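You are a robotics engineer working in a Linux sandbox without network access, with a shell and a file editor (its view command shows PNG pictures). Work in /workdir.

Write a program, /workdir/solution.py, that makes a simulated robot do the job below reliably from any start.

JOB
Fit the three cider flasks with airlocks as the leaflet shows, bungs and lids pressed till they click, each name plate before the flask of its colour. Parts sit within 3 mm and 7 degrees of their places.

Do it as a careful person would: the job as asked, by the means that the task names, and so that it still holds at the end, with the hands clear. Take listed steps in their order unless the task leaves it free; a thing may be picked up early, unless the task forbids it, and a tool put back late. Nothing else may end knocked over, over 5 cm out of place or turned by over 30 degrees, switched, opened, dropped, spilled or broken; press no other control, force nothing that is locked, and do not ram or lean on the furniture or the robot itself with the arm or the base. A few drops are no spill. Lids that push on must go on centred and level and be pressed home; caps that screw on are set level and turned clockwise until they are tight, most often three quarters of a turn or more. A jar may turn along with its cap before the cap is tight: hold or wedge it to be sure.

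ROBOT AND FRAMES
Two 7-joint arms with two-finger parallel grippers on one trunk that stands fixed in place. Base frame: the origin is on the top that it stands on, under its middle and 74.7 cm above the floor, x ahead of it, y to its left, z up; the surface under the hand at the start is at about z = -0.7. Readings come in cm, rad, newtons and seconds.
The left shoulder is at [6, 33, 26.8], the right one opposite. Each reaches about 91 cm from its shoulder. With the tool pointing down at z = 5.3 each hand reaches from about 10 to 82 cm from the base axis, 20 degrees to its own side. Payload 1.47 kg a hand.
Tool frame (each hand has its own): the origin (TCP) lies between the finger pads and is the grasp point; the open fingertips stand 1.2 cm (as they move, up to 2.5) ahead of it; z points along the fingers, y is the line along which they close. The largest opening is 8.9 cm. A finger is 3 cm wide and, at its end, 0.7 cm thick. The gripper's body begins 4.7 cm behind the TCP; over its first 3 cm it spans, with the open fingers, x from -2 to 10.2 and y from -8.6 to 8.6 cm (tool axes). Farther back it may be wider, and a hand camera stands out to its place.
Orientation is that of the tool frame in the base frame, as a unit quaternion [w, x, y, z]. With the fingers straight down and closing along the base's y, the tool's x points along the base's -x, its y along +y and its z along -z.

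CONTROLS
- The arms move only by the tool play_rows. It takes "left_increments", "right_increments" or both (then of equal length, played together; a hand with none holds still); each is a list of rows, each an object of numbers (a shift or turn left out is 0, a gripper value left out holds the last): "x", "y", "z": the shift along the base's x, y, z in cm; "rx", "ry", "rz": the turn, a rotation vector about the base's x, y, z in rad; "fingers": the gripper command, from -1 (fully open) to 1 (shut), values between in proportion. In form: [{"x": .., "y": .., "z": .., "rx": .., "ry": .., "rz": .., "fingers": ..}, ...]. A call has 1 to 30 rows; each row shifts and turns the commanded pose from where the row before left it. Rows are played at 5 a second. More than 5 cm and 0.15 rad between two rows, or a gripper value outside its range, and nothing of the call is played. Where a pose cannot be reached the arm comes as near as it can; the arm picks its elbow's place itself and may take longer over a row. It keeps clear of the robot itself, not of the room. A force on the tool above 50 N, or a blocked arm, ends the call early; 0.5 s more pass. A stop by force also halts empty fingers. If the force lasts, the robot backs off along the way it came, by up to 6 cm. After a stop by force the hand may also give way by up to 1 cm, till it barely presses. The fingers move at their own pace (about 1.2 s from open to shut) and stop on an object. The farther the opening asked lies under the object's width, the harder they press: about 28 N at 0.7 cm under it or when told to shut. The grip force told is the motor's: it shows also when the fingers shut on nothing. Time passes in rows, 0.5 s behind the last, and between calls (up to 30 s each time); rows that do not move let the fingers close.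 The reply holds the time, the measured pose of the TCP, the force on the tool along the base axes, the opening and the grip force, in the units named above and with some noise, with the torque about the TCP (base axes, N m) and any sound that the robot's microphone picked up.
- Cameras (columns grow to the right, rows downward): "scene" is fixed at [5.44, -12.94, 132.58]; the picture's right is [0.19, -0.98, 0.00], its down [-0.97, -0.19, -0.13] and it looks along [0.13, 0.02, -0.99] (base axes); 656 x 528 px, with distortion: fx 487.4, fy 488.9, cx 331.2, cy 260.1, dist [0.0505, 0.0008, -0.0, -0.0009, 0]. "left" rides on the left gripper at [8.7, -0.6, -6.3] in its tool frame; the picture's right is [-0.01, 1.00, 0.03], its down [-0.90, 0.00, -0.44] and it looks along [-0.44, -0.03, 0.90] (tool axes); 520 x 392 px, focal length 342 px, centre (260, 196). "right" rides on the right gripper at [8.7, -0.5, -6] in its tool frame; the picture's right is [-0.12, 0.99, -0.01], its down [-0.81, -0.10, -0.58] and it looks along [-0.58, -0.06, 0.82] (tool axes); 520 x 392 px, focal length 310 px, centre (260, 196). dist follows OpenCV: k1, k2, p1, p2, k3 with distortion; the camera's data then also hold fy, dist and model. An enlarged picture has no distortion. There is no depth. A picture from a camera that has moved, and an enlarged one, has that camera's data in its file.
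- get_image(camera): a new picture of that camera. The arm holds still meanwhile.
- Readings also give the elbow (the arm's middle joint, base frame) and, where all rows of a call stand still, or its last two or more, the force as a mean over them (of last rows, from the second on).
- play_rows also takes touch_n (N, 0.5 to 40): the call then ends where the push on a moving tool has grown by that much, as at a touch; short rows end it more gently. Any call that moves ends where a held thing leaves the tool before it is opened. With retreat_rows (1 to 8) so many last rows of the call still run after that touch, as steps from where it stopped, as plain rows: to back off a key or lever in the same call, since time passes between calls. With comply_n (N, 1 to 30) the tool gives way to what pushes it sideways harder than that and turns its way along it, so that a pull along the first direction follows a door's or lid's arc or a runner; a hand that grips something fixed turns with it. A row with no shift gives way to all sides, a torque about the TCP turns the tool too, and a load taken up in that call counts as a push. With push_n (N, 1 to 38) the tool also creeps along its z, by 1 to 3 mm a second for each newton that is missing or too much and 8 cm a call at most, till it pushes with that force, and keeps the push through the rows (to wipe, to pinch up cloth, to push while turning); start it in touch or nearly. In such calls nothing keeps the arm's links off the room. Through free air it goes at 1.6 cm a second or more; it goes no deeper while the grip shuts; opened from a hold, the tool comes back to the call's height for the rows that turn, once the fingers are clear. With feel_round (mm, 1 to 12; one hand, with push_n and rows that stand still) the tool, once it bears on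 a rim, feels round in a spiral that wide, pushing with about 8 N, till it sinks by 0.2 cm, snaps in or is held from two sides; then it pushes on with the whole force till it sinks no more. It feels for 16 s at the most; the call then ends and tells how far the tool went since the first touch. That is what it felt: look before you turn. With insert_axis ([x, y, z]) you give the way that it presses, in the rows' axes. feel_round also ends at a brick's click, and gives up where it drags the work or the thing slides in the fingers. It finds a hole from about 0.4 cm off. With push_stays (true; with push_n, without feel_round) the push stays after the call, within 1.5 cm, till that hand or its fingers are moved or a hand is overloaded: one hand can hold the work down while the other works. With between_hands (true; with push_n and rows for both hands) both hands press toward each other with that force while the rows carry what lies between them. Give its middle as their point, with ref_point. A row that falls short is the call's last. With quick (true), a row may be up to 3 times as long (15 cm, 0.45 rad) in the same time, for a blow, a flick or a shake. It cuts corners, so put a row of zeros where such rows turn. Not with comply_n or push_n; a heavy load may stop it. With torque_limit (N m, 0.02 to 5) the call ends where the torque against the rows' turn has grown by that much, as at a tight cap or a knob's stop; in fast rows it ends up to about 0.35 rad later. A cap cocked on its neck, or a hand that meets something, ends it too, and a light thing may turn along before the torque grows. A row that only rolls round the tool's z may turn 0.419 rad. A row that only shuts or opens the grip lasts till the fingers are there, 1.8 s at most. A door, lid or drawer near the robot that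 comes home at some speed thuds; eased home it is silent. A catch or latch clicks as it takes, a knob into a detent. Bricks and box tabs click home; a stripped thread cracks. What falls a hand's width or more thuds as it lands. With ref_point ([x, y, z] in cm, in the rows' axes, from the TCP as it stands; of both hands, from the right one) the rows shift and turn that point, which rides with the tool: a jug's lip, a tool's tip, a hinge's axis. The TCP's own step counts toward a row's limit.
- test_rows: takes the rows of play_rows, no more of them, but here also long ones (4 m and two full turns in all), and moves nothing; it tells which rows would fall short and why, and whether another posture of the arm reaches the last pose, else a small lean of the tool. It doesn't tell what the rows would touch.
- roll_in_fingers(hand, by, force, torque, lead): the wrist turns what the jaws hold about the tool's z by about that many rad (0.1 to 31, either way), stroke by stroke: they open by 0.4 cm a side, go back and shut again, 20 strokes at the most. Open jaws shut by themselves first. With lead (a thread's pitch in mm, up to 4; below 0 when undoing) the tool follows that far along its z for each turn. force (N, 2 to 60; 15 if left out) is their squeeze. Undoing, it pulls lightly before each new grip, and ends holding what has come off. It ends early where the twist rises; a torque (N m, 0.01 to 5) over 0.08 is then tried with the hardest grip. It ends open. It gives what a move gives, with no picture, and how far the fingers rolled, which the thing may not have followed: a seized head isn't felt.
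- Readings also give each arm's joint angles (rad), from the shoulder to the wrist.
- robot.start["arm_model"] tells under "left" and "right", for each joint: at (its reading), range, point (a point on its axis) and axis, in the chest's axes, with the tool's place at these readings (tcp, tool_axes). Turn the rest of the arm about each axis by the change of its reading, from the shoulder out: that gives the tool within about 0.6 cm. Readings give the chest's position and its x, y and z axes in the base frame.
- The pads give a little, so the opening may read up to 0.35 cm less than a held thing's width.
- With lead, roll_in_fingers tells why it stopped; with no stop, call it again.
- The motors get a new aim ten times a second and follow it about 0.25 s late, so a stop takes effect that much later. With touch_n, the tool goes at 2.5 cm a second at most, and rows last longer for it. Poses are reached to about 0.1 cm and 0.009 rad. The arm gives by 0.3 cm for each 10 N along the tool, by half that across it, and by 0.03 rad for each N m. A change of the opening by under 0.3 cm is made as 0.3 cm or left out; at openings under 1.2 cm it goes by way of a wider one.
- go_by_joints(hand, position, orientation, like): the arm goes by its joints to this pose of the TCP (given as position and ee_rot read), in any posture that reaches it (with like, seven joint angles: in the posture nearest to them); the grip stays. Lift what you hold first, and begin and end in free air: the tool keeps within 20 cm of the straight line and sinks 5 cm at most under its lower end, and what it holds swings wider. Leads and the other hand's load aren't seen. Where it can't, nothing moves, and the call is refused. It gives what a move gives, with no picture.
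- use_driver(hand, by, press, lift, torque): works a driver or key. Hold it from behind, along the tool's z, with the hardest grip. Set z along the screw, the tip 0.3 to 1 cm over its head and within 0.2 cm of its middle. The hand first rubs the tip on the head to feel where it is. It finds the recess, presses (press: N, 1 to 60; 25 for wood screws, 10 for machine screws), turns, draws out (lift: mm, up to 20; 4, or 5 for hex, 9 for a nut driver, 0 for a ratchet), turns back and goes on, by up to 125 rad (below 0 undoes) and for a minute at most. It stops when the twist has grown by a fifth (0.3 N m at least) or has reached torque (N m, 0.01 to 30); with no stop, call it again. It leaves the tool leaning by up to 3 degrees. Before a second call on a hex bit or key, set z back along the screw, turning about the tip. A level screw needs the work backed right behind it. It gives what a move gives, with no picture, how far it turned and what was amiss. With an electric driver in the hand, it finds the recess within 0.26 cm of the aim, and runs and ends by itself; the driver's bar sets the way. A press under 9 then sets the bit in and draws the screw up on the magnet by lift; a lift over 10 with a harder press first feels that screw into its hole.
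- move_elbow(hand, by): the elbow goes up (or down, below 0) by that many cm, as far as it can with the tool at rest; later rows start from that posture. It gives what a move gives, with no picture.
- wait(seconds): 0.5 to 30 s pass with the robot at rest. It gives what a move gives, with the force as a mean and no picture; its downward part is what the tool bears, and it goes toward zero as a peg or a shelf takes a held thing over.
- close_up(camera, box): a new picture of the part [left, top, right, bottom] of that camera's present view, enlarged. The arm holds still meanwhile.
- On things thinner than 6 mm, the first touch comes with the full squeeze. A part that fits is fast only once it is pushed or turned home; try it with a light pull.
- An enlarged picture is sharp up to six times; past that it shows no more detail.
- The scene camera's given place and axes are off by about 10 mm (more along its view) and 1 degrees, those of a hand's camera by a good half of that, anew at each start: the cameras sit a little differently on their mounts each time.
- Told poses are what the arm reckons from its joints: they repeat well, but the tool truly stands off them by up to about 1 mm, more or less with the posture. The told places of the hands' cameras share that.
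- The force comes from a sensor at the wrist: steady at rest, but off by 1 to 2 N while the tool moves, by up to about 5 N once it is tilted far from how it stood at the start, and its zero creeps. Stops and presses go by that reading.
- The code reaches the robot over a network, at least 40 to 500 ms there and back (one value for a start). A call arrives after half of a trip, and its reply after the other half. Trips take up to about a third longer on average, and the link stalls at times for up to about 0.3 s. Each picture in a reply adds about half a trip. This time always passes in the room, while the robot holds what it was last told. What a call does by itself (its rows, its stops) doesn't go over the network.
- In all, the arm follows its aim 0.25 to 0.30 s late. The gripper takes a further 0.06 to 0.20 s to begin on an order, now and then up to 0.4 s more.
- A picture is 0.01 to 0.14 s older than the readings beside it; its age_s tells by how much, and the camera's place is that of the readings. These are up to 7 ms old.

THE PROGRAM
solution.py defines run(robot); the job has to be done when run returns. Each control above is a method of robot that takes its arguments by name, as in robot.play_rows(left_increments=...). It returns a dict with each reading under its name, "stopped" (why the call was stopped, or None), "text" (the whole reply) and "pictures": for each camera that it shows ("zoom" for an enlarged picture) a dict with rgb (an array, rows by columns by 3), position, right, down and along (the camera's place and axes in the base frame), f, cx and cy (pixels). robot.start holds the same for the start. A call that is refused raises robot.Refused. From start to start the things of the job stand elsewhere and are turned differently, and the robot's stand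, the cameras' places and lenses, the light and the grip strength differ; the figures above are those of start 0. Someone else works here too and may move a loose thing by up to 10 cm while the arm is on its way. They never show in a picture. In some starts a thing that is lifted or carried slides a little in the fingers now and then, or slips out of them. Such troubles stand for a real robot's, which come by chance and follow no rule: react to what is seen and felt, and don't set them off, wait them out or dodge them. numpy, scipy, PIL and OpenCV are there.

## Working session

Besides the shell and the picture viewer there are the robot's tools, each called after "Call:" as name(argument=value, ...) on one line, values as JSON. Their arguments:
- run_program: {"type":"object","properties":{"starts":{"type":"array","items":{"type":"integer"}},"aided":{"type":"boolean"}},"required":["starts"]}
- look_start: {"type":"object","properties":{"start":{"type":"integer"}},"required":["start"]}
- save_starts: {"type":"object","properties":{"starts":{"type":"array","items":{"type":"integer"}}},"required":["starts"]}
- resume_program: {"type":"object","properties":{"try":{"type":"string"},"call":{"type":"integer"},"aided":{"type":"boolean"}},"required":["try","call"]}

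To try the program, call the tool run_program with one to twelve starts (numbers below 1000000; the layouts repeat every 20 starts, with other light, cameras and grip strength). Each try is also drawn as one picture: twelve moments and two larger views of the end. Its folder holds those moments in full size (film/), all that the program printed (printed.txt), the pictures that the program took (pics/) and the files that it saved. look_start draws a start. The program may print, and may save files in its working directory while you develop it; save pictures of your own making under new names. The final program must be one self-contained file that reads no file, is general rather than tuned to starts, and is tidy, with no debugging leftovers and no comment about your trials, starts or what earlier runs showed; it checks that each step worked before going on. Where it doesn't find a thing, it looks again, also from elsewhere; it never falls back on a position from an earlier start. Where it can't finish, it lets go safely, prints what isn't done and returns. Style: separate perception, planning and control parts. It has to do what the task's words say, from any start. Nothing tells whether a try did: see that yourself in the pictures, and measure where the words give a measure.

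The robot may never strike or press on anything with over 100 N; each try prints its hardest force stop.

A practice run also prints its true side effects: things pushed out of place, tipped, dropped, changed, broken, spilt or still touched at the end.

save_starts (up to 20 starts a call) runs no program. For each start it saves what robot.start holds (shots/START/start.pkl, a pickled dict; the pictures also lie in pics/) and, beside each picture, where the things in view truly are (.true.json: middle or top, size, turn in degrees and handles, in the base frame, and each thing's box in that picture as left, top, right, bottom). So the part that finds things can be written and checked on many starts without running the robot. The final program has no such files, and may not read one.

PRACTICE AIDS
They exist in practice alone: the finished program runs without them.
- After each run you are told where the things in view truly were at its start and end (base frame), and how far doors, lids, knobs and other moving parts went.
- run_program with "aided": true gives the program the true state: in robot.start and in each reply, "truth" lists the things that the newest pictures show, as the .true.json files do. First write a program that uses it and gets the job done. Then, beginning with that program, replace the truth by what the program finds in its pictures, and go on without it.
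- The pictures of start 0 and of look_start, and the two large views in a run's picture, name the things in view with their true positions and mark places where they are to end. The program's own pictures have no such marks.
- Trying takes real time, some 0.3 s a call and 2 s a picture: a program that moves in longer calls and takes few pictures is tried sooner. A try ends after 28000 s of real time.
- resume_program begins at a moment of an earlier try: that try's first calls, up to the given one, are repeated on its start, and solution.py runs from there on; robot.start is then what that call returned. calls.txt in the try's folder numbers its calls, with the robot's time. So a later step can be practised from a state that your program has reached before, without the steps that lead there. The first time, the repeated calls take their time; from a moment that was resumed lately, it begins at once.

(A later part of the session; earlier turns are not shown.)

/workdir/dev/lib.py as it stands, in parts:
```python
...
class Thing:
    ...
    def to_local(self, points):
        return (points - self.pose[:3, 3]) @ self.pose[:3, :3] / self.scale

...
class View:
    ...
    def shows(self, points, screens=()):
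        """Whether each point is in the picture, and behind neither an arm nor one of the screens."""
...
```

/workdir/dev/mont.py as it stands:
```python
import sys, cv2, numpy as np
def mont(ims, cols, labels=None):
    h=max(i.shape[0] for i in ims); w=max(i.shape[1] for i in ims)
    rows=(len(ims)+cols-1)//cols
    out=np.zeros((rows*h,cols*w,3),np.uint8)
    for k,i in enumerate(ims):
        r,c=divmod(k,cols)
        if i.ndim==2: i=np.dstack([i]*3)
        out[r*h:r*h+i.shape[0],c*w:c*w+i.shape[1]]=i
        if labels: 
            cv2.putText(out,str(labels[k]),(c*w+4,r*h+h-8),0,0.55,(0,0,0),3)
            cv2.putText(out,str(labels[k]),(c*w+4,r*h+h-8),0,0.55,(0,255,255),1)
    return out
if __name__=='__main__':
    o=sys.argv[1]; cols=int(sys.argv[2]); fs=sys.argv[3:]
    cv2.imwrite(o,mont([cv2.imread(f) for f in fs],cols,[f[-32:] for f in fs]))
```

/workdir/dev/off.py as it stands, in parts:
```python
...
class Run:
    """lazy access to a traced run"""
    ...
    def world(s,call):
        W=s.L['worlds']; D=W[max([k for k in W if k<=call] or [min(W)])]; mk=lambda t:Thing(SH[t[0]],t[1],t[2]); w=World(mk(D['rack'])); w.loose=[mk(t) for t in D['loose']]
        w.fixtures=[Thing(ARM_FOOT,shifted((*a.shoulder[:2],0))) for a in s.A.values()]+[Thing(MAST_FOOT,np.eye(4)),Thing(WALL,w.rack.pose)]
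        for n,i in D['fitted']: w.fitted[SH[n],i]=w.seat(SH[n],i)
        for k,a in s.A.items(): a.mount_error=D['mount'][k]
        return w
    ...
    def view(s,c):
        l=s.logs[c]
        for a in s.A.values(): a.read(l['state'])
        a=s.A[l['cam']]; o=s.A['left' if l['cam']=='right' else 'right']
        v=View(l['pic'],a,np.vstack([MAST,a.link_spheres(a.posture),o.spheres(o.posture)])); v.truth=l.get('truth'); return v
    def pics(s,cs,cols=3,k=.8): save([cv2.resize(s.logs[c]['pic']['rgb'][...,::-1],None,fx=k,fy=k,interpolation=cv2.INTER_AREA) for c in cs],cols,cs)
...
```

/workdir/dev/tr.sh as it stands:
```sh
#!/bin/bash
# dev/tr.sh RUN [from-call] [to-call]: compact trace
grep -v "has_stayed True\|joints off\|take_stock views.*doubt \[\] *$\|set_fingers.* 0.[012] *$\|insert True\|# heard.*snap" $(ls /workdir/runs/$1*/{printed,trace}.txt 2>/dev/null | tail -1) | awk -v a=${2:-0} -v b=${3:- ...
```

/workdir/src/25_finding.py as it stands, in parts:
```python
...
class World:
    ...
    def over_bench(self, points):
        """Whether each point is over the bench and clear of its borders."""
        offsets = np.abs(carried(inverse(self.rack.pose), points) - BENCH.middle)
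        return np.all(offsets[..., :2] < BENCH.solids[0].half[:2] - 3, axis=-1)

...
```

```bash
cd /workdir/dev; ./tr.sh 054_start224 318 707 | cut -c1-200 | grep -v "rack_offset\|find_held\|centre\|set_fingers"; cat > t9.py <<'E'
from off import *
R=Run('054_start224'); print([c for c in sorted(R.logs) if c>330])
seen=set()
for i,(n,k,r) in enumerate(R.L['calls'],1):
    if isinstance(r,dict) and i>325:
        for t in r.get('truth') or []:
            if t['name'].endswith('bell') and t['centre'][2]<5:
                s=(tuple(t['centre']),t['tilt'])
                if s not in seen: print(i,s,t['yaw'],t['foot_top_z'])
                seen.add(s)
E
python t9.py
```

```text
 318 614 find_seated [0.01 -0.04 0.]/0 err[-0.07 0.08 0.04]/0 
 319 616 ==== right bell@[44.63 19.51 1.3]/0 w2.5 tilt 0->0 seat True 
 323 623 follow_up bell@[44.66 19.36 1.3]/0 err[-0.04 -0.04 -0.]/0 s1.00 l0.56
 # stop 331 stopped in row 9 (right hand): the held thing left the tool
 # heard 331 thud
Setback: the bell has left the fingers.
 338 652 look_at [38.71 11.47 1.47] 
 340 657 look_at [38.71 11.47 1.47] 
 345 668 look_at [64.35 -10.79 0.47] 
 349 676 look_at [18.39 26.95 0.47] 
 354 688 look_at [5.22 10.27 0.47] 
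 360 702 look_at [62.64 23.17 0.47] 
 364 711 look_at [60.97 -63.02 0.47] 
 366 715 look_at [6.94 -63.74 0.47] 
 370 723 look_at [63.55 5.19 0.47] 
 372 726 look_at [62.14 33.16 0.47] 
 375 733 look_at [2.34 -51.96 0.47] 
 379 743 look_at [2.13 -7.91 0.47] 
 384 754 look_at [65.95 -2.7 0.47] 
 386 758 look_at [49.29 -69.62 0.47] 
 388 762 look_at [79.74 -38.05 0.47] 
 393 773 look_at [63.04 15.18 0.47] 
 395 779 ==== right bell@[20.39 12.98 1.3]/0 w2.5 tilt 15->15 seat True (2s)
 400 791 follow_up bell@[20.4 13.01 1.3]/0 err[-0.1 -0.09 -0.]/0 s1.00 l0.53
 402 796 has_stayed False 
Setback: the bell has been moved.
 409 811 look_at [20.4 13.01 1.47] 
 411 814 look_at [20.4 13.01 1.47] 
 416 827 look_at [47.97 -3.6 0.47] 
 421 838 look_at [12.52 -15.4 0.47] 
 425 848 look_at [68.56 -54.63 0.47] 
 428 854 look_at [6.94 -63.74 0.47] 
 431 861 look_at [48.05 34.45 0.47] 
 434 867 look_at [49.29 -69.62 0.47] 
 436 872 look_at [6.14 -47.76 0.47] 
 439 879 look_at [46.58 -15.69 0.47] 
 442 884 look_at [21.83 -81.01 0.47] 
 446 892 look_at [63.24 11.19 0.47] 
 451 905 look_at [72.24 -8.39 0.47] 
 456 916 look_at [62.74 21.17 0.47] 
 458 924 look_at [-1.77 -10.11 0.47] 
 462 935 look_at [62.18 -86.99 0.47] 
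 463 939 ==== right bell@[15.53 17.17 1.3]/0 w2.5 tilt 0->0 seat True 
 468 953 follow_up bell@[15.51 17.2 1.3]/0 err[-0.09 0. -0.]/0 s1.00 l0.61
 502 999 find_seated [-0.14 0.01 0.]/0 err[-0.05 0.09 0.06]/0 
 503 1000 ==== right bell@[26.99 -59.78 1.3]/0 w2.5 tilt 0->0 seat True 
 507 1007 follow_up bell@[27.11 -59.63 1.3]/0 err[0.01 0.07 -0.]/0 s1.00 l0.55
 528 1039 find_seated [-0.14 0.03 0.]/0 err[-0.1 0.07 0.06]/0 
 531 1043 look_at [70.46 -52.53 0.47] 
 534 1048 look_at [6.94 -63.74 0.47] 
 538 1056 look_at [43.07 14.18 0.47] 
 543 1068 look_at [7.42 6.37 0.47] 
 546 1074 look_at [74.64 -16.28 0.47] 
 548 1077 look_at [49.29 -69.62 0.47] 
 552 1088 look_at [8.72 -19.6 0.47] 
 556 1098 look_at [20.52 -55.05 0.47] 
 560 1105 look_at [63.65 3.2 0.47] 
 562 1111 look_at [34.37 27.75 0.47] 
 564 1116 look_at [63.04 15.18 0.47] 
 566 1120 look_at [-1.87 -8.11 0.47] 
 570 1130 look_at [45.78 -39.76 0.47] 
 574 1138 look_at [62.64 23.17 0.47] 
 578 1146 look_at [15.64 -77.32 0.47] 
 580 1152 look_at [54.39 -91.39 0.47] 
 581 1155 ==== None 
 583 1157 look_at [70.46 -52.53 0.47] 
 586 1162 look_at [6.94 -63.74 0.47] 
 590 1170 look_at [43.07 14.18 0.47] 
 595 1181 look_at [7.42 6.37 0.47] 
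 598 1187 look_at [49.29 -69.62 0.47] 
 600 1191 look_at [74.44 -12.28 0.47] 
 605 1204 look_at [8.72 -19.6 0.47] 
 609 1214 look_at [15.23 -69.33 0.47] 
 612 1220 look_at [32.38 27.65 0.47] 
 614 1223 look_at [63.65 3.2 0.47] 
 618 1232 look_at [20.42 -53.05 0.47] 
 622 1240 look_at [62.94 17.18 0.47] 
 624 1246 look_at [18.39 26.95 0.47] 
 628 1256 look_at [48.4 -91.69 0.47] 
 630 1261 look_at [45.68 -37.76 0.47] 
 634 1270 look_at [64.54 25.27 0.47] 
 636 1274 ==== None 
 636 1274 ==== right lid@[34.73 23.61 0.73]/0 w4.4 tilt 0->0 seat True 
 641 1285 follow_up lid@[34.73 23.66 0.73]/0 err[-0.07 -0.04 0.03]/0 s1.00 l0.58
 669 1328 sink 40 -> -0.08 c4 
 669 1328 press_home None c4 
 673 1333 ==== right lid@[46.79 -22.25 0.73]/0 w4.4 tilt 15->15 seat True 
 677 1341 follow_up lid@[46.81 -22.24 0.73]/0 err[-0.09 0.06 0.03]/0 s1.00 l0.59
 701 1378 sink 40 -> -0.10 c5 
 701 1378 press_home None c5 
Not done: the bell of the right flask, the lid of the right flask.
 # calls 707 pics 126 sim 1388 robot wall 1147 own 441
[338, 340, 345, 349, 354, 360, 364, 366, 370, 372, 375, 379, 384, 386, 388, 393, 400, 402, 409, 411, 416, 421, 425, 428, 431, 434, 436, 439, 442, 446, 451, 456, 458, 462, 468, 470, 480, 502, 507, 509, 519, 528, 531, 534, 538, 543, 546, 548, 552, 556, 560, 562, 564, 566, 570, 574, 578, 580, 583, 586, 590, 595, 598, 600, 605, 609, 612, 614, 618, 622, 624, 628, 630, 634, 641, 643, 653, 677, 679, 689]
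326 ((44.7, 19.4, 1.3), 0) 87.0 [-0.5, 3.1]
326 ((20.5, 13.1, 1.3), 0) 114.0 [-0.5, 3.1]
328 ((44.7, 19.5, 1.3), 0) 87.0 [-0.5, 3.1]
329 ((44.6, 19.5, 2.0), 1) 87.0 [0.2, 3.9]
331 ((18.7, 32.2, 3.5), 107) 63.0 [1.2, 5.7]
332 ((13.1, 36.4, 0.7), 89) 44.0 [-0.6, 2.1]
366 ((27.1, -59.7, 1.3), 0) -77.0 [-0.5, 3.1]
401 ((15.6, 17.2, 1.3), 0) 114.0 [-0.5, 3.1]
473 ((15.5, 17.3, 1.3), 0) 114.0 [-0.5, 3.1]
474 ((15.5, 17.2, 2.0), 1) 114.0 [0.2, 3.9]
512 ((27.2, -59.7, 1.3), 0) -77.0 [-0.5, 3.1]
513 ((27.1, -59.6, 2.2), 1) -76.0 [0.3, 4.0]
```

```bash
cd /workdir/dev; cat > t9.py <<'E'
from off import *
R=Run('054_start224'); w=R.world(400); p=np.array([13.1,36.4,.7]); print(w.rack.to_local(p)*w.rack.scale,w.over_bench(p[None]))
cs=[c for c in sorted(R.logs) if c>330 and R.view(c).shows(p[None]).all()]; print(cs)
R.pics(cs[:6],3,.9)
E
python t9.py; cat ../src/25_finding.py
```

```text
[-65.7  -17.01   1.23] [ True]
[338, 349, 409, 502, 519, 528, 612, 624]
# ======================================================================================
# Perception: finding the things on the table
# ======================================================================================

MAP_CORNER = np.array([-40.0, -120.0, 0.0])
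MAP_SIZE = np.array([170, 240])


@dataclass
class World:
    """What is known of the bench and the things on it."""

    rack: Thing = None
    fixtures: list = field(default_factory=list)
    loose: list = field(default_factory=list)
    fitted: dict = field(default_factory=dict)  # by kind and flask
    losses: list = field(default_factory=list)  # places where something has gone missing

    @property
    def table(self):
        return self.rack.pose[2, 3] if self.rack else -0.5

    def over_bench(self, points):
        """Whether each point is over the bench and clear of its borders."""
        offsets = np.abs(carried(inverse(self.rack.pose), points) - BENCH.middle)
        return np.all(offsets[..., :2] < BENCH.solids[0].half[:2] - 3, axis=-1)

    def bench_grid(self, pitch):
        """Points on the bench, clear of its borders."""
        (left, front, _), (right, back, _) = BENCH.corners.min(axis=0) + 4, BENCH.corners.max(axis=0) - 4
        x, y = np.meshgrid(np.arange(left, right + 1, pitch), np.arange(front, back + 1, pitch))
        return carried(self.rack.pose, np.stack([x, y, 0 * x], axis=-1))

    def floor_at(self, spot):
        """The height of the bench at a spot, or that of the low thing which stands there."""
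        heights = self.table + np.arange(0, 6, 0.1)
        column = spot * (1, 1, 0) + np.outer(heights + 0.05, Z)
        room = np.min([thing.distance(column) for thing in [self.rack, *self.parts(BLOCK, REST)]], axis=0)
        return heights[np.argmax(room > 0)]

    def things(self, but=()):
        known = [self.rack, *self.fixtures, *self.loose, *self.fitted.values()]
        return [thing for thing in known if thing and thing not in but]

    def screens(self):
        """The things that can hide something on the bench."""
        return [thing for thing in self.things() if thing.shape is not WALL]

    def parts(self, *kinds):
        return [thing for thing in self.loose if thing.shape in kinds]

    def missing(self, shape):
        """How many things of a shape have yet to be found."""
        return (len(FLASK_XS) if shape in AIRLOCK else 1) - sum(thing.shape is shape for thing in self.things())

    def without(self, thing):
        return replace(self, loose=[other for other in self.loose if other is not thing])

    def admit(self, things):
        """Takes in things, in their order, as long as any of their shape are missing."""
        for thing in things:
            if self.missing(thing.shape) and thing not in self.loose:
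                self.loose.append(thing)

    def lose(self, thing):
        self.loose = self.without(thing).loose
        self.losses.append(np.append(thing.middle[:2], self.table + 2))

    def has_loss_near(self, spot):
        return any(length(spot - loss) < 20 for loss in self.losses)

    def seat(self, kind, flask):
        """A part of a kind as it is to end up at a flask."""
        return replace(self.rack, shape=kind,
                       pose=self.rack.pose @ shifted(self.rack.scale * np.array([FLASK_XS[flask], *kind.seat])))


def mean_of_views(layers, weights):
    """A weighted mean that fades where no view has any weight."""
    return sum(layer * weight for layer, weight in zip(layers, weights)) / (sum(weights) + np.float32(1))


def peaks_of(scores, count, apart):
    """Rows and columns of the highest cells that have no higher one near them."""
    tops = np.argwhere((scores >= cv2.dilate(scores, np.ones((apart, apart), np.uint8))) & (scores > 0))
    return tops[np.argsort(-scores[tuple(tops.T)])[:count]]


def edge_map(views, masks, height):
    """The edges that the views agree on at a height, as the cosine and sine of twice their direction."""
    frame, fine, layers, weights = shifted(MAP_CORNER + (-0.25, -0.25, height)), tuple(2 * MAP_SIZE), [], []
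    for view, mask in zip(views, masks):
        plan = view.seen_from_above(cv2.GaussianBlur(view.rgb, (0, 0), 1.0), frame, fine, 0.5)
        dx, dy = (cv2.Sobel(plan, -1, *order) / (4 * length(plan) + 160)[..., None] for order in ((1, 0), (0, 1)))
        doubled = np.stack([(dy * dy - dx * dx).sum(axis=2), -2 * (dx * dy).sum(axis=2)], axis=-1)
        doubled /= (length(doubled) + (2 * EDGE_CONTRAST) ** 2)[..., None]
        weight = cv2.erode(view.seen_from_above(mask, frame, fine, 0.5), np.ones((5, 5), np.uint8))
        layers.append(cv2.resize(doubled, tuple(MAP_SIZE), interpolation=cv2.INTER_AREA))
        weights.append(cv2.resize(weight, tuple(MAP_SIZE), interpolation=cv2.INTER_AREA)[..., None])
    edges = mean_of_views(layers, weights)
    return cv2.GaussianBlur(edges, (0, 0), 0.9) - cv2.GaussianBlur(edges, (0, 0), 3.0)


def outline_matches(model, views, masks, headings=full_circle(72), count=80):
    """Copies of a thing that stands at the origin, put where its level edges agree best with the views."""
    points, tangents = model.edges(model.middle + (0, -20, 300))
    level = np.abs(tangents[:, 2]) < 0.1
    edges = np.hstack([points, tangents])[level]
    tiers = np.round(edges[:, 2] / 1.2)
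    maps = {tier: edge_map(views, masks, edges[tiers == tier, 2].mean()) for tier in np.unique(tiers)}
    half, spins, scores = int(length(points[:, :2]).max()) + 2, turned(Z, headings), []
    for spin in spins:
        x, y, _, dx, dy, _ = carried_edges(spin, edges).T
        cells = np.round([y, x]).astype(int) + half
        scores.append(np.zeros(MAP_SIZE[::-1], np.float32))
        doubled = [dx * dx - dy * dy, 2 * dx * dy]
        for (tier, agreed), (channel, wanted) in itertools.product(maps.items(), enumerate(doubled)):
            kernel = np.zeros((2 * half + 1,) * 2, np.float32)
            np.add.at(kernel, tuple(cells), wanted * (tiers == tier))
            scores[-1] += cv2.filter2D(agreed[..., channel], -1, kernel, borderType=cv2.BORDER_CONSTANT)
    best_spins = np.argmax(scores, axis=0)
    return [replace(model, pose=shifted(MAP_CORNER + (column, row, 0)) @ spins[best_spins[row, column]] @ model.pose)
            for row, column in peaks_of(np.max(scores, axis=0), count, 7)]


def find_rack(views, arms, screens):
    """The rack, with the cameras calibrated on it, or None. Its bench is the top that the arms stand on."""
    for arm in arms:
        arm.mount_error = np.eye(4)
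    feet = np.array([arm.shoulder * (1, 1, 0) for arm in arms])
    masks = [view.uncovered(screens) for view in views]
    guesses = [guess for guess in outline_matches(resting(RACK, 1.0, np.eye(4), -0.5), views, masks)
               if Thing(BENCH, guess.pose).distance(feet).max() < 1.5]
    if not guesses:
        return None
    rack, _ = best_fit(guesses[:8], views, screens, sliding(1.2, 0.05, 0.3, 0.04), 2.5)
    rack = calibrate(rack, views, screens)
    return rack if support(rack, views, screens) > 0.5 and share_shown(rack, views, screens) > 0.8 else None


def match_plates(views, world):
    """For each flask, the name plate that has the colour of its band; None if the views leave doubt."""
    rack, normals, tints = world.rack, level_direction(full_circle(36)), []
    for x in FLASK_XS:
        band = rack.to_world((FLASK_WIDTH / 2 + 0.15) * normals + (x, FLASK_Y, LABEL_HEIGHT))
        colours = []
        for view in views:
            facing = np.sum(unit(view.eye - band) @ rack.pose[:3, :3] * normals, axis=1)
            shown = view.shows(band, [*world.screens(), view.fingers]) & (facing > 0.25)
            colours += list(sampled(view.rgb, view.project(band)[None])[0, shown])
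        if len(colours) < 5:
            return None
        tints.append(np.median(tints_of(np.array(colours)), axis=0)[:2])
    misfits = {plates: np.sum(np.subtract(tints, [plate.tint[:2] for plate in plates]) ** 2)
               for plates in itertools.permutations(PLATES)}
    best, second, *_ = sorted(misfits, key=misfits.get)
    return best if misfits[second] - misfits[best] > 0.2 else None


def least_seen(views, world, wanted, tried, hints):
    """A list with the middle of a large part of the bench that the views show less often than wanted, if any.

    Places near the hints come first, then those near the rack.
    """
    grid = world.bench_grid(2.0) + Z
    cells = grid.reshape(-1, 3)
    sights = sum(view.shows(cells, [*world.screens(), view.fingers]) * ramp(length(cells - view.eye), 110, 75)
                 for view in views)
    need = ramp(sights + np.zeros(len(cells)), wanted, 0) ** 2
    need *= np.min([thing.distance(cells) - 1.5 for thing in world.things()]
                   + [length(cells - spot) - 8 for spot in tried], axis=0) > 0
    scores = need * cv2.GaussianBlur(need.reshape(grid.shape[:2]), (0, 0), 6).ravel()
    chances = 0.01 + ramp(length(cells - world.rack.middle), 70, 45)
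    scores *= (scores > 0.04 / wanted) * (chances + sum(10 * ramp(length(cells - hint), 45, 10) for hint in hints))
    return [cells[scores.argmax()]] if scores.any() else []


def is_upright(part):
    return part.pose[2, 2] > 0.8


def turned_over(part, turn):
    """A part turned about its middle, by a rotation given in its own frame."""
    middle = part.scale * part.shape.middle
    return replace(part, pose=part.pose @ shifted(middle) @ turn @ shifted(-middle))


def resting(shape, scale, attitude, floor, spot=(0, 0)):
    """A thing that lies in an attitude on a floor of some height, with its middle over a spot."""
    thing = Thing(shape, attitude, scale)
    x, y = spot[:2] - thing.middle[:2]
    return replace(thing, pose=shifted((x, y, floor - thing.corners[:, 2].min())) @ attitude)
```

View /workdir/tmp/a.jpg

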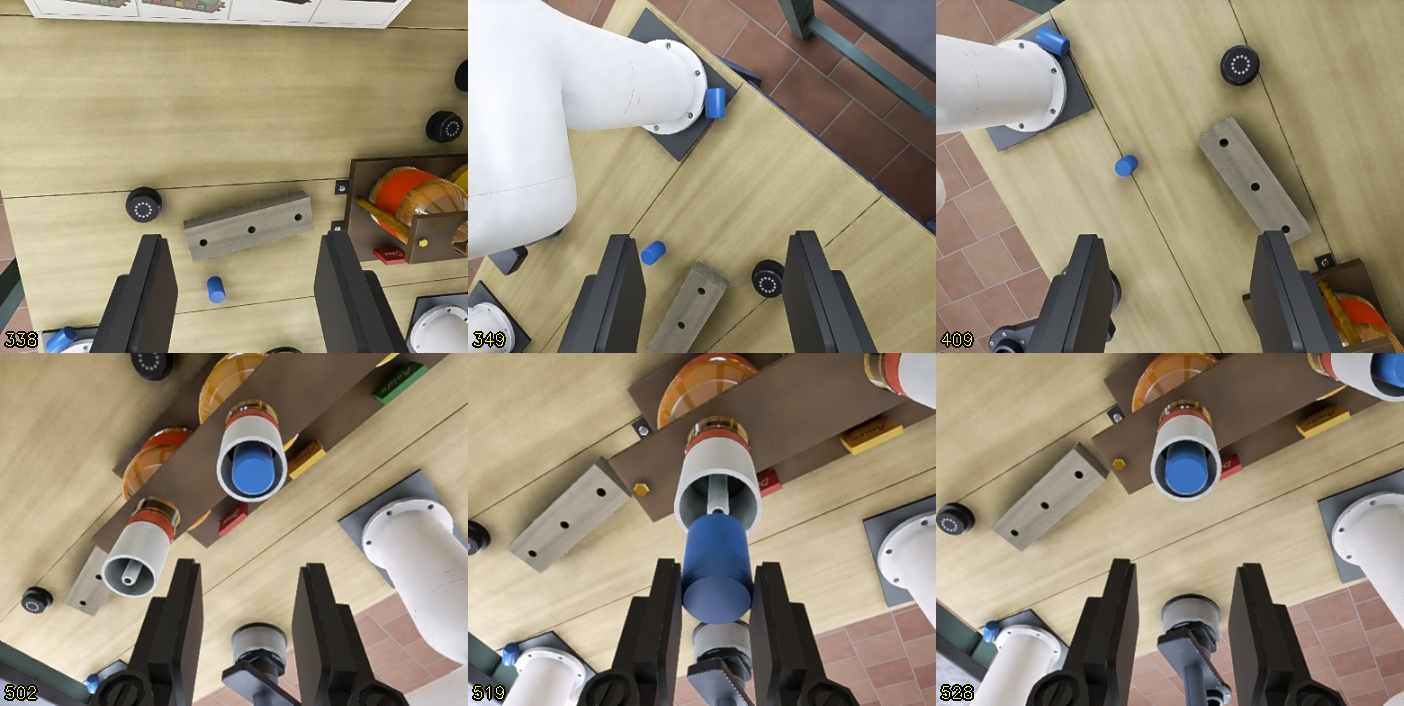

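```bash
cd /workdir; wc -l src/*; cat src/27_parts.py
```

```text
    98 src/00_head.py
   303 src/10_models.py
   204 src/15_robot.py
   266 src/20_perception.py
   194 src/25_finding.py
   256 src/27_parts.py
   116 src/28_near.py
   498 src/30_planning.py
   623 src/40_control.py
  2558 total
# ======================================================================================
# Perception: finding the parts
# ======================================================================================

LEAST_LIKENESS = 0.2
GOOD_LIKENESS = 0.38
SURE_LIKENESS = 0.52
MOUTH_DARKNESS = 0.5  # how much darker than its rim the mouth of a bell is at least
WOOD_SPREAD = (0.07, 0.1, 0.45)  # of the bench's tint
REST_ROLLS = turned(X, [0, np.pi / 2, np.pi])  # the rest stands on its foot, its side or its top


def on_bench(view, world):
    """The pixels that show where a part can lie, or one that is not known yet."""
    rays = view.rays
    spots = view.eye + rays * ((world.table + 1 - view.eye[2]) / np.minimum(rays[..., 2:], -0.05))
    inside = world.over_bench(spots)
    tall = [thing for thing in world.screens() if thing.shape not in (BLOCK, REST, RACK)]
    return inside & view.uncovered([*tall, replace(world.rack, shape=Shape("flasks", RACK.solids[1:]))])


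def colour_chances(view, world):
    """For each kind, the chance that a pixel has its colour and not that of the wood or of anything else."""
    def odds(tint, spread):
        return np.exp(-0.5 * length((tints - np.float32(tint)) / np.float32(spread)) ** 2)

    if not view.chances:
        tints, bench = view.tints, on_bench(view, world)
        wood = np.median(tints[bench] if bench.mean() > 0.02 else tints.reshape(-1, 3), axis=0)
        against = odds(wood, WOOD_SPREAD) + 0.02
        view.chances = {kind: 1 - against / (against + odds(kind.tint + wood * Z, kind.tint_spread)) for kind in KINDS}
    return view.chances


def likeness(part, views, world):
    """How well the views agree with a part's edges and colour, from 0 to 1."""
    inside, beside = [[0.0]], [[0.0]]
    for view in views:
        chances, seen = colour_chances(view, world)[part.shape], view.uncovered([])
        rim = int(view.zoom(part)) + 2
        inside.append(chances[seen & view.silhouette([part])])
        beside.append(chances[seen & view.silhouette([part], rim) & ~view.silhouette([part], 1)])
    colour = np.concatenate(inside).mean() * ramp(np.concatenate(beside).mean(), 1.1, 0.3)
    return support(part, views, world.things()) * np.sqrt(colour)


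def likely_spots(kind, views, masks, world):
    """Places over the bench where the views show a patch of a kind's colour."""
    frame, cells = shifted(MAP_CORNER + (world.table + 0.6 * kind.height) * Z), tuple(2 * MAP_SIZE)
    patches, weights = [], []
    for view, mask in zip(views, masks):
        plan = view.seen_from_above(colour_chances(view, world)[kind] * mask, frame, cells, 0.5)
        patches.append(np.maximum(cv2.GaussianBlur(plan, (0, 0), 3.0) - 1.5 * cv2.blur(plan, (25, 25)), 0))
        weights.append(view.seen_from_above(mask, frame, cells, 0.5))
    scores = mean_of_views(patches, weights) + 0.3 * np.max(patches, axis=0) - 0.04
    return [carried(frame, (column / 2, row / 2, 0)) for row, column in peaks_of(scores, 12, 9)]


def attitudes(kind):
    """The ways in which a part can rest, in groups that differ in tilt; the upright ones come first."""
    if not kind.is_round:
        return [turned(Z, full_circle(9) / 2), turned(Z, full_circle(3) / 4) @ turned(X, -np.pi / 2)]
    return [turned(Z, full_circle(10 if tilt % 180 else 1)) @ turned(X, -np.radians(tilt)) for tilt in (0, *kind.tilts)]


def best_views(thing, views, world, share=0.6):
    """The three sharpest views that show a good share of a thing."""
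    views = sorted(views, key=lambda view: -view.zoom(thing))
    showing = (view for view in views
               if view.shows(thing.corners).any() and share_shown(thing, [view], world.things()) > share)
    return list(itertools.islice(showing, 3))


def name_upright(plate, views):
    """A fallen plate, turned about its middle so that its name reads the right way up."""
    face = np.mgrid[-1.9:2:0.1, 0:1, -1.9:2:0.1].reshape(3, -1).T
    ink = np.zeros(len(face))
    for view in views:
        points = plate.to_world(face + plate.shape.middle + np.copysign(0.4, plate.to_local(view.eye)[1]) * Y)
        colours = sampled(view.rgb, view.project(points)[None])[0]
        ink += length(colours - np.median(colours, axis=0))
    spins = turned(Y, full_circle(4))
    heights = face @ spins[:, :3, 2].T + plate.shape.middle[2]
    return turned_over(plate, spins[np.argmax(ink @ ramp(np.abs(heights - NAME_HEIGHT), 0.9, 0.3))])


def mouth_at_foot(bell, views):
    """A bell, turned end for end if that puts its foot where the views show its dark mouth."""
    rings, evidence = np.multiply.outer((0.4, 1.1), level_direction(full_circle(16))), 0.0
    for view in views:
        facing = unit(view.eye - bell.middle) @ bell.pose[:3, 2]
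        colours = sampled(view.rgb, view.project(bell.to_world(rings + BELL.height * (facing > 0) * Z)))
        middle, rim = np.median(tints_of(colours)[..., 2], axis=1)
        evidence += facing * ramp(abs(facing), 0.2, 0.5) * (rim - middle - MOUTH_DARKNESS)
    return turned_over(bell, turned(X, np.pi)) if evidence > 0 else bell


def right_way_round(part, views):
    """Settles which end of a part is which, where its outline does not tell."""
    if part.shape is BELL:
        return mouth_at_foot(part, views)
    return part if part.shape.is_round or is_upright(part) else name_upright(part, views)


def accounts(kind, spot, views, world):
    """For each tilt at which a part can rest, the one that best fits the views near a spot, and its likeness."""
    size = world.rack.scale
    views = best_views(resting(kind, size, np.eye(4), world.floor_at(spot), spot), views, world)
    for group in attitudes(kind) if views else ():
        in_block = not kind.is_round and group[0, 2, 2] > 0.5
        floors = {world.table + BLOCK_FLOOR} if in_block else {world.table, world.floor_at(spot)}
        guesses = [resting(kind, size, attitude, floor, spot) for attitude in group for floor in floors]
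        part, _ = best_fit(guesses, views, world.things(), sliding(0.9, 0.2 if len(group) > 1 else 0.0))
        if share_shown(part, views, world.things()) > 0.5:
            part = right_way_round(part, views)
            yield part, likeness(part, views, world)


def propped_up(guesses, views, world):
    """The best account of a part that lies askew on something or leans against it, and its likeness.

    Its height is left as guessed unless there are several views.
    """
    rise = 0.8 * (len(views) > 1)
    raised = [replace(guess, pose=shifted(height * Z) @ guess.pose) for guess in guesses for height in {0, 2 * rise}]
    part, _ = best_fit(raised, views, world.things(), freedom([0.8 * X, 0.8 * Y, rise * Z], 0.25 * np.eye(3)))
    part = right_way_round(part, views)
    return part, likeness(part, views, world) * (part.corners[:, 2].min() > world.table - 0.4)


def part_at(kind, spot, views, world):
    """The part of a kind that the views show near a spot, and its likeness.

    In doubt it stands upright, unless something has gone missing nearby.
    """
    may_have_fallen = world.has_loss_near(spot)
    best, score, guesses = None, 0.0, []
    for part, like in accounts(kind, spot, views, world):
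        guesses.append(part)
        if like > (1.3 if best and is_upright(best) and not may_have_fallen else 1.0) * score:
            best, score = part, like
        if score > SURE_LIKENESS and not may_have_fallen:
            break
    if may_have_fallen and LEAST_LIKENESS / 2 < score < SURE_LIKENESS:
        views = best_views(best, views, world)
        part, like = propped_up(guesses, views, world) if len(views) > 1 else (None, 0.0)
        if like > max(1.3 * score, GOOD_LIKENESS):
            return part, like
    return best, score


def parts_at_seats(kind, views, world):
    """The parts of a kind that lie on seats over which something has been lost, each with its likeness."""
    found = {}
    for flask in range(len(FLASK_XS)):
        seat = world.seat(kind, flask)
        if (kind, flask) not in world.fitted and any(length((seat.middle - loss)[:2]) < 6 for loss in world.losses):
            if seen := best_views(seat, views, world, 0.4):
                part, like = propped_up([seat], seen, world)
                found |= {part: like} if like > LEAST_LIKENESS else {}
    return found


def explained(part, others, views):
    """Whether most of what the views show of a part is accounted for by others."""
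    bodies = [view.silhouette([part]) for view in views]
    shared = sum((body & view.silhouette(others)).sum() for body, view in zip(bodies, views))
    return shared >= 0.45 * np.sum(bodies)


def find_parts(kinds, views, world):
    """The parts of some kinds that the views show besides the known ones, each with its likeness, the surest first."""
    masks = [on_bench(view, world) for view in views]
    found, kept = {}, {}
    for kind in sorted(kinds, key=lambda kind: (not kind.is_round, kind is CUP)):
        found |= parts_at_seats(kind, views, world)
        for spot in likely_spots(kind, views, masks, world):
            if not any(like > SURE_LIKENESS and length(part.middle - spot) < 2.5 for part, like in found.items()):
                part, like = part_at(kind, spot, views, world)
                if like > LEAST_LIKENESS:
                    found[part] = like
    for part in sorted(found, key=found.get, reverse=True):
        if not explained(part, [*kept, *world.parts(*KINDS)], best_views(part, views, world, 0.4)):
            kept[part] = found[part]
    return kept


def furniture_guesses(shape, views, world):
    """Poses in which the leaflet, the block or the rest might stand."""
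    size = world.rack.scale
    if shape is BLOCK:
        return [Thing(BLOCK, at_level(plate.pose, world.table) @ shifted(slot * size * X), size)
                for plate in world.parts(*PLATES) if is_upright(plate) for slot in BLOCK_SLOTS]
    if shape is LEAFLET:
        masks = [view.uncovered(world.screens()) for view in views]
        model = resting(LEAFLET, 1.0, world.rack.pose, world.table)
        guesses = outline_matches(model, views, masks, np.radians(np.arange(-30, 31, 3)))
    else:
        masks = [on_bench(view, world) & view.uncovered(world.screens()) for view in views]
        models = [resting(REST, size, roll, world.table) for roll in REST_ROLLS]
        guesses = itertools.chain(*zip(*(outline_matches(model, views, masks) for model in models)))
    return [guess for guess in guesses if world.over_bench(0.7 * guess.corners + 0.3 * guess.middle).all()][:10]


def rests_around(rest, world):
    """Guesses all round a match for the rest, which may have been made on its shadow or on the wrong holes."""
    heading = turned(Z, np.arctan2(rest.pose[1, 0], rest.pose[0, 0]))
    return [resting(REST, rest.scale, heading @ roll, world.table, rest.middle + carried(heading, (along, across, 0)))
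            for roll in REST_ROLLS for along in (-6.6, -3.3, 0, 3.3, 6.6) for across in (-4, -2, 0, 2, 4)]


def overlap(thing, other):
    """Whether a corner of one thing lies deep in the other, or a good share of the first one does."""
    deepest = min(other.distance(thing.corners).min(), thing.distance(other.corners).min())
    return deepest < -1 or np.mean(other.distance(thing.to_world(thing.shape.solids[0].core)) < 0.1) > 0.15


def contrast(thing, view):
    """How much a thing's tint differs from that of the wood round it, in units of the wood's own spread."""
    body, halo = view.silhouette([thing]), view.silhouette([thing], int(2 * view.zoom(thing)) + 1)
    return length((np.median(view.tints[body], axis=0) - np.median(view.tints[halo & ~body], axis=0)) / WOOD_SPREAD)


def best_furniture(guesses, views, world):
    """The guess that fits best, with its likeness. It counts less if little seen, or coloured like the bench."""
    found, screens = {}, world.screens()
    for guess in guesses:
        is_leaflet = guess.shape is LEAFLET
        if seen := best_views(guess, views, world, 0.3 if is_leaflet else 0.5):
            thing, score = best_fit([guess], seen, screens, sliding(1.2, 0.05, growth=0.04 * is_leaflet), 1.5)
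            if not any(overlap(thing, other) for other in screens):
                stands_out = np.mean([contrast(thing, view) for view in seen])
                sights = share_shown(thing, seen, screens)
                wooden = (0.85 + 0.35 * ramp(stands_out, 0.3, 0.6)) * sights / (sights + 0.5)
                found[thing] = score * (0.7 * ramp(stands_out, 0.5, 1.5) if is_leaflet else wooden)
    return dict(sorted(found.items(), key=lambda pair: -pair[1])[:1])


def find_furniture(shape, views, world):
    """The best match for the leaflet, the block or the rest, with its likeness."""
    found = best_furniture(furniture_guesses(shape, views, world), views, world)
    for _ in range(2 if found and shape is REST else 0):
        found = best_furniture([*found, *rests_around(*found, world)], views, world) or found
    return found


def take_stock(world, views):
    """Adds to the world what the views surely show. Returns the doubtful things, the likeliest first."""
    found = {}
    for shapes in ([LEAFLET], KINDS, [BLOCK], [REST]):
        if wanted := [shape for shape in shapes if world.missing(shape)]:
            found |= find_parts(wanted, views, world) if shapes is KINDS else find_furniture(*wanted, views, world)
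            world.admit([thing for thing, like in found.items() if like > GOOD_LIKENESS])
    return [thing for thing in sorted(found, key=found.get, reverse=True) if found[thing] <= GOOD_LIKENESS]
```

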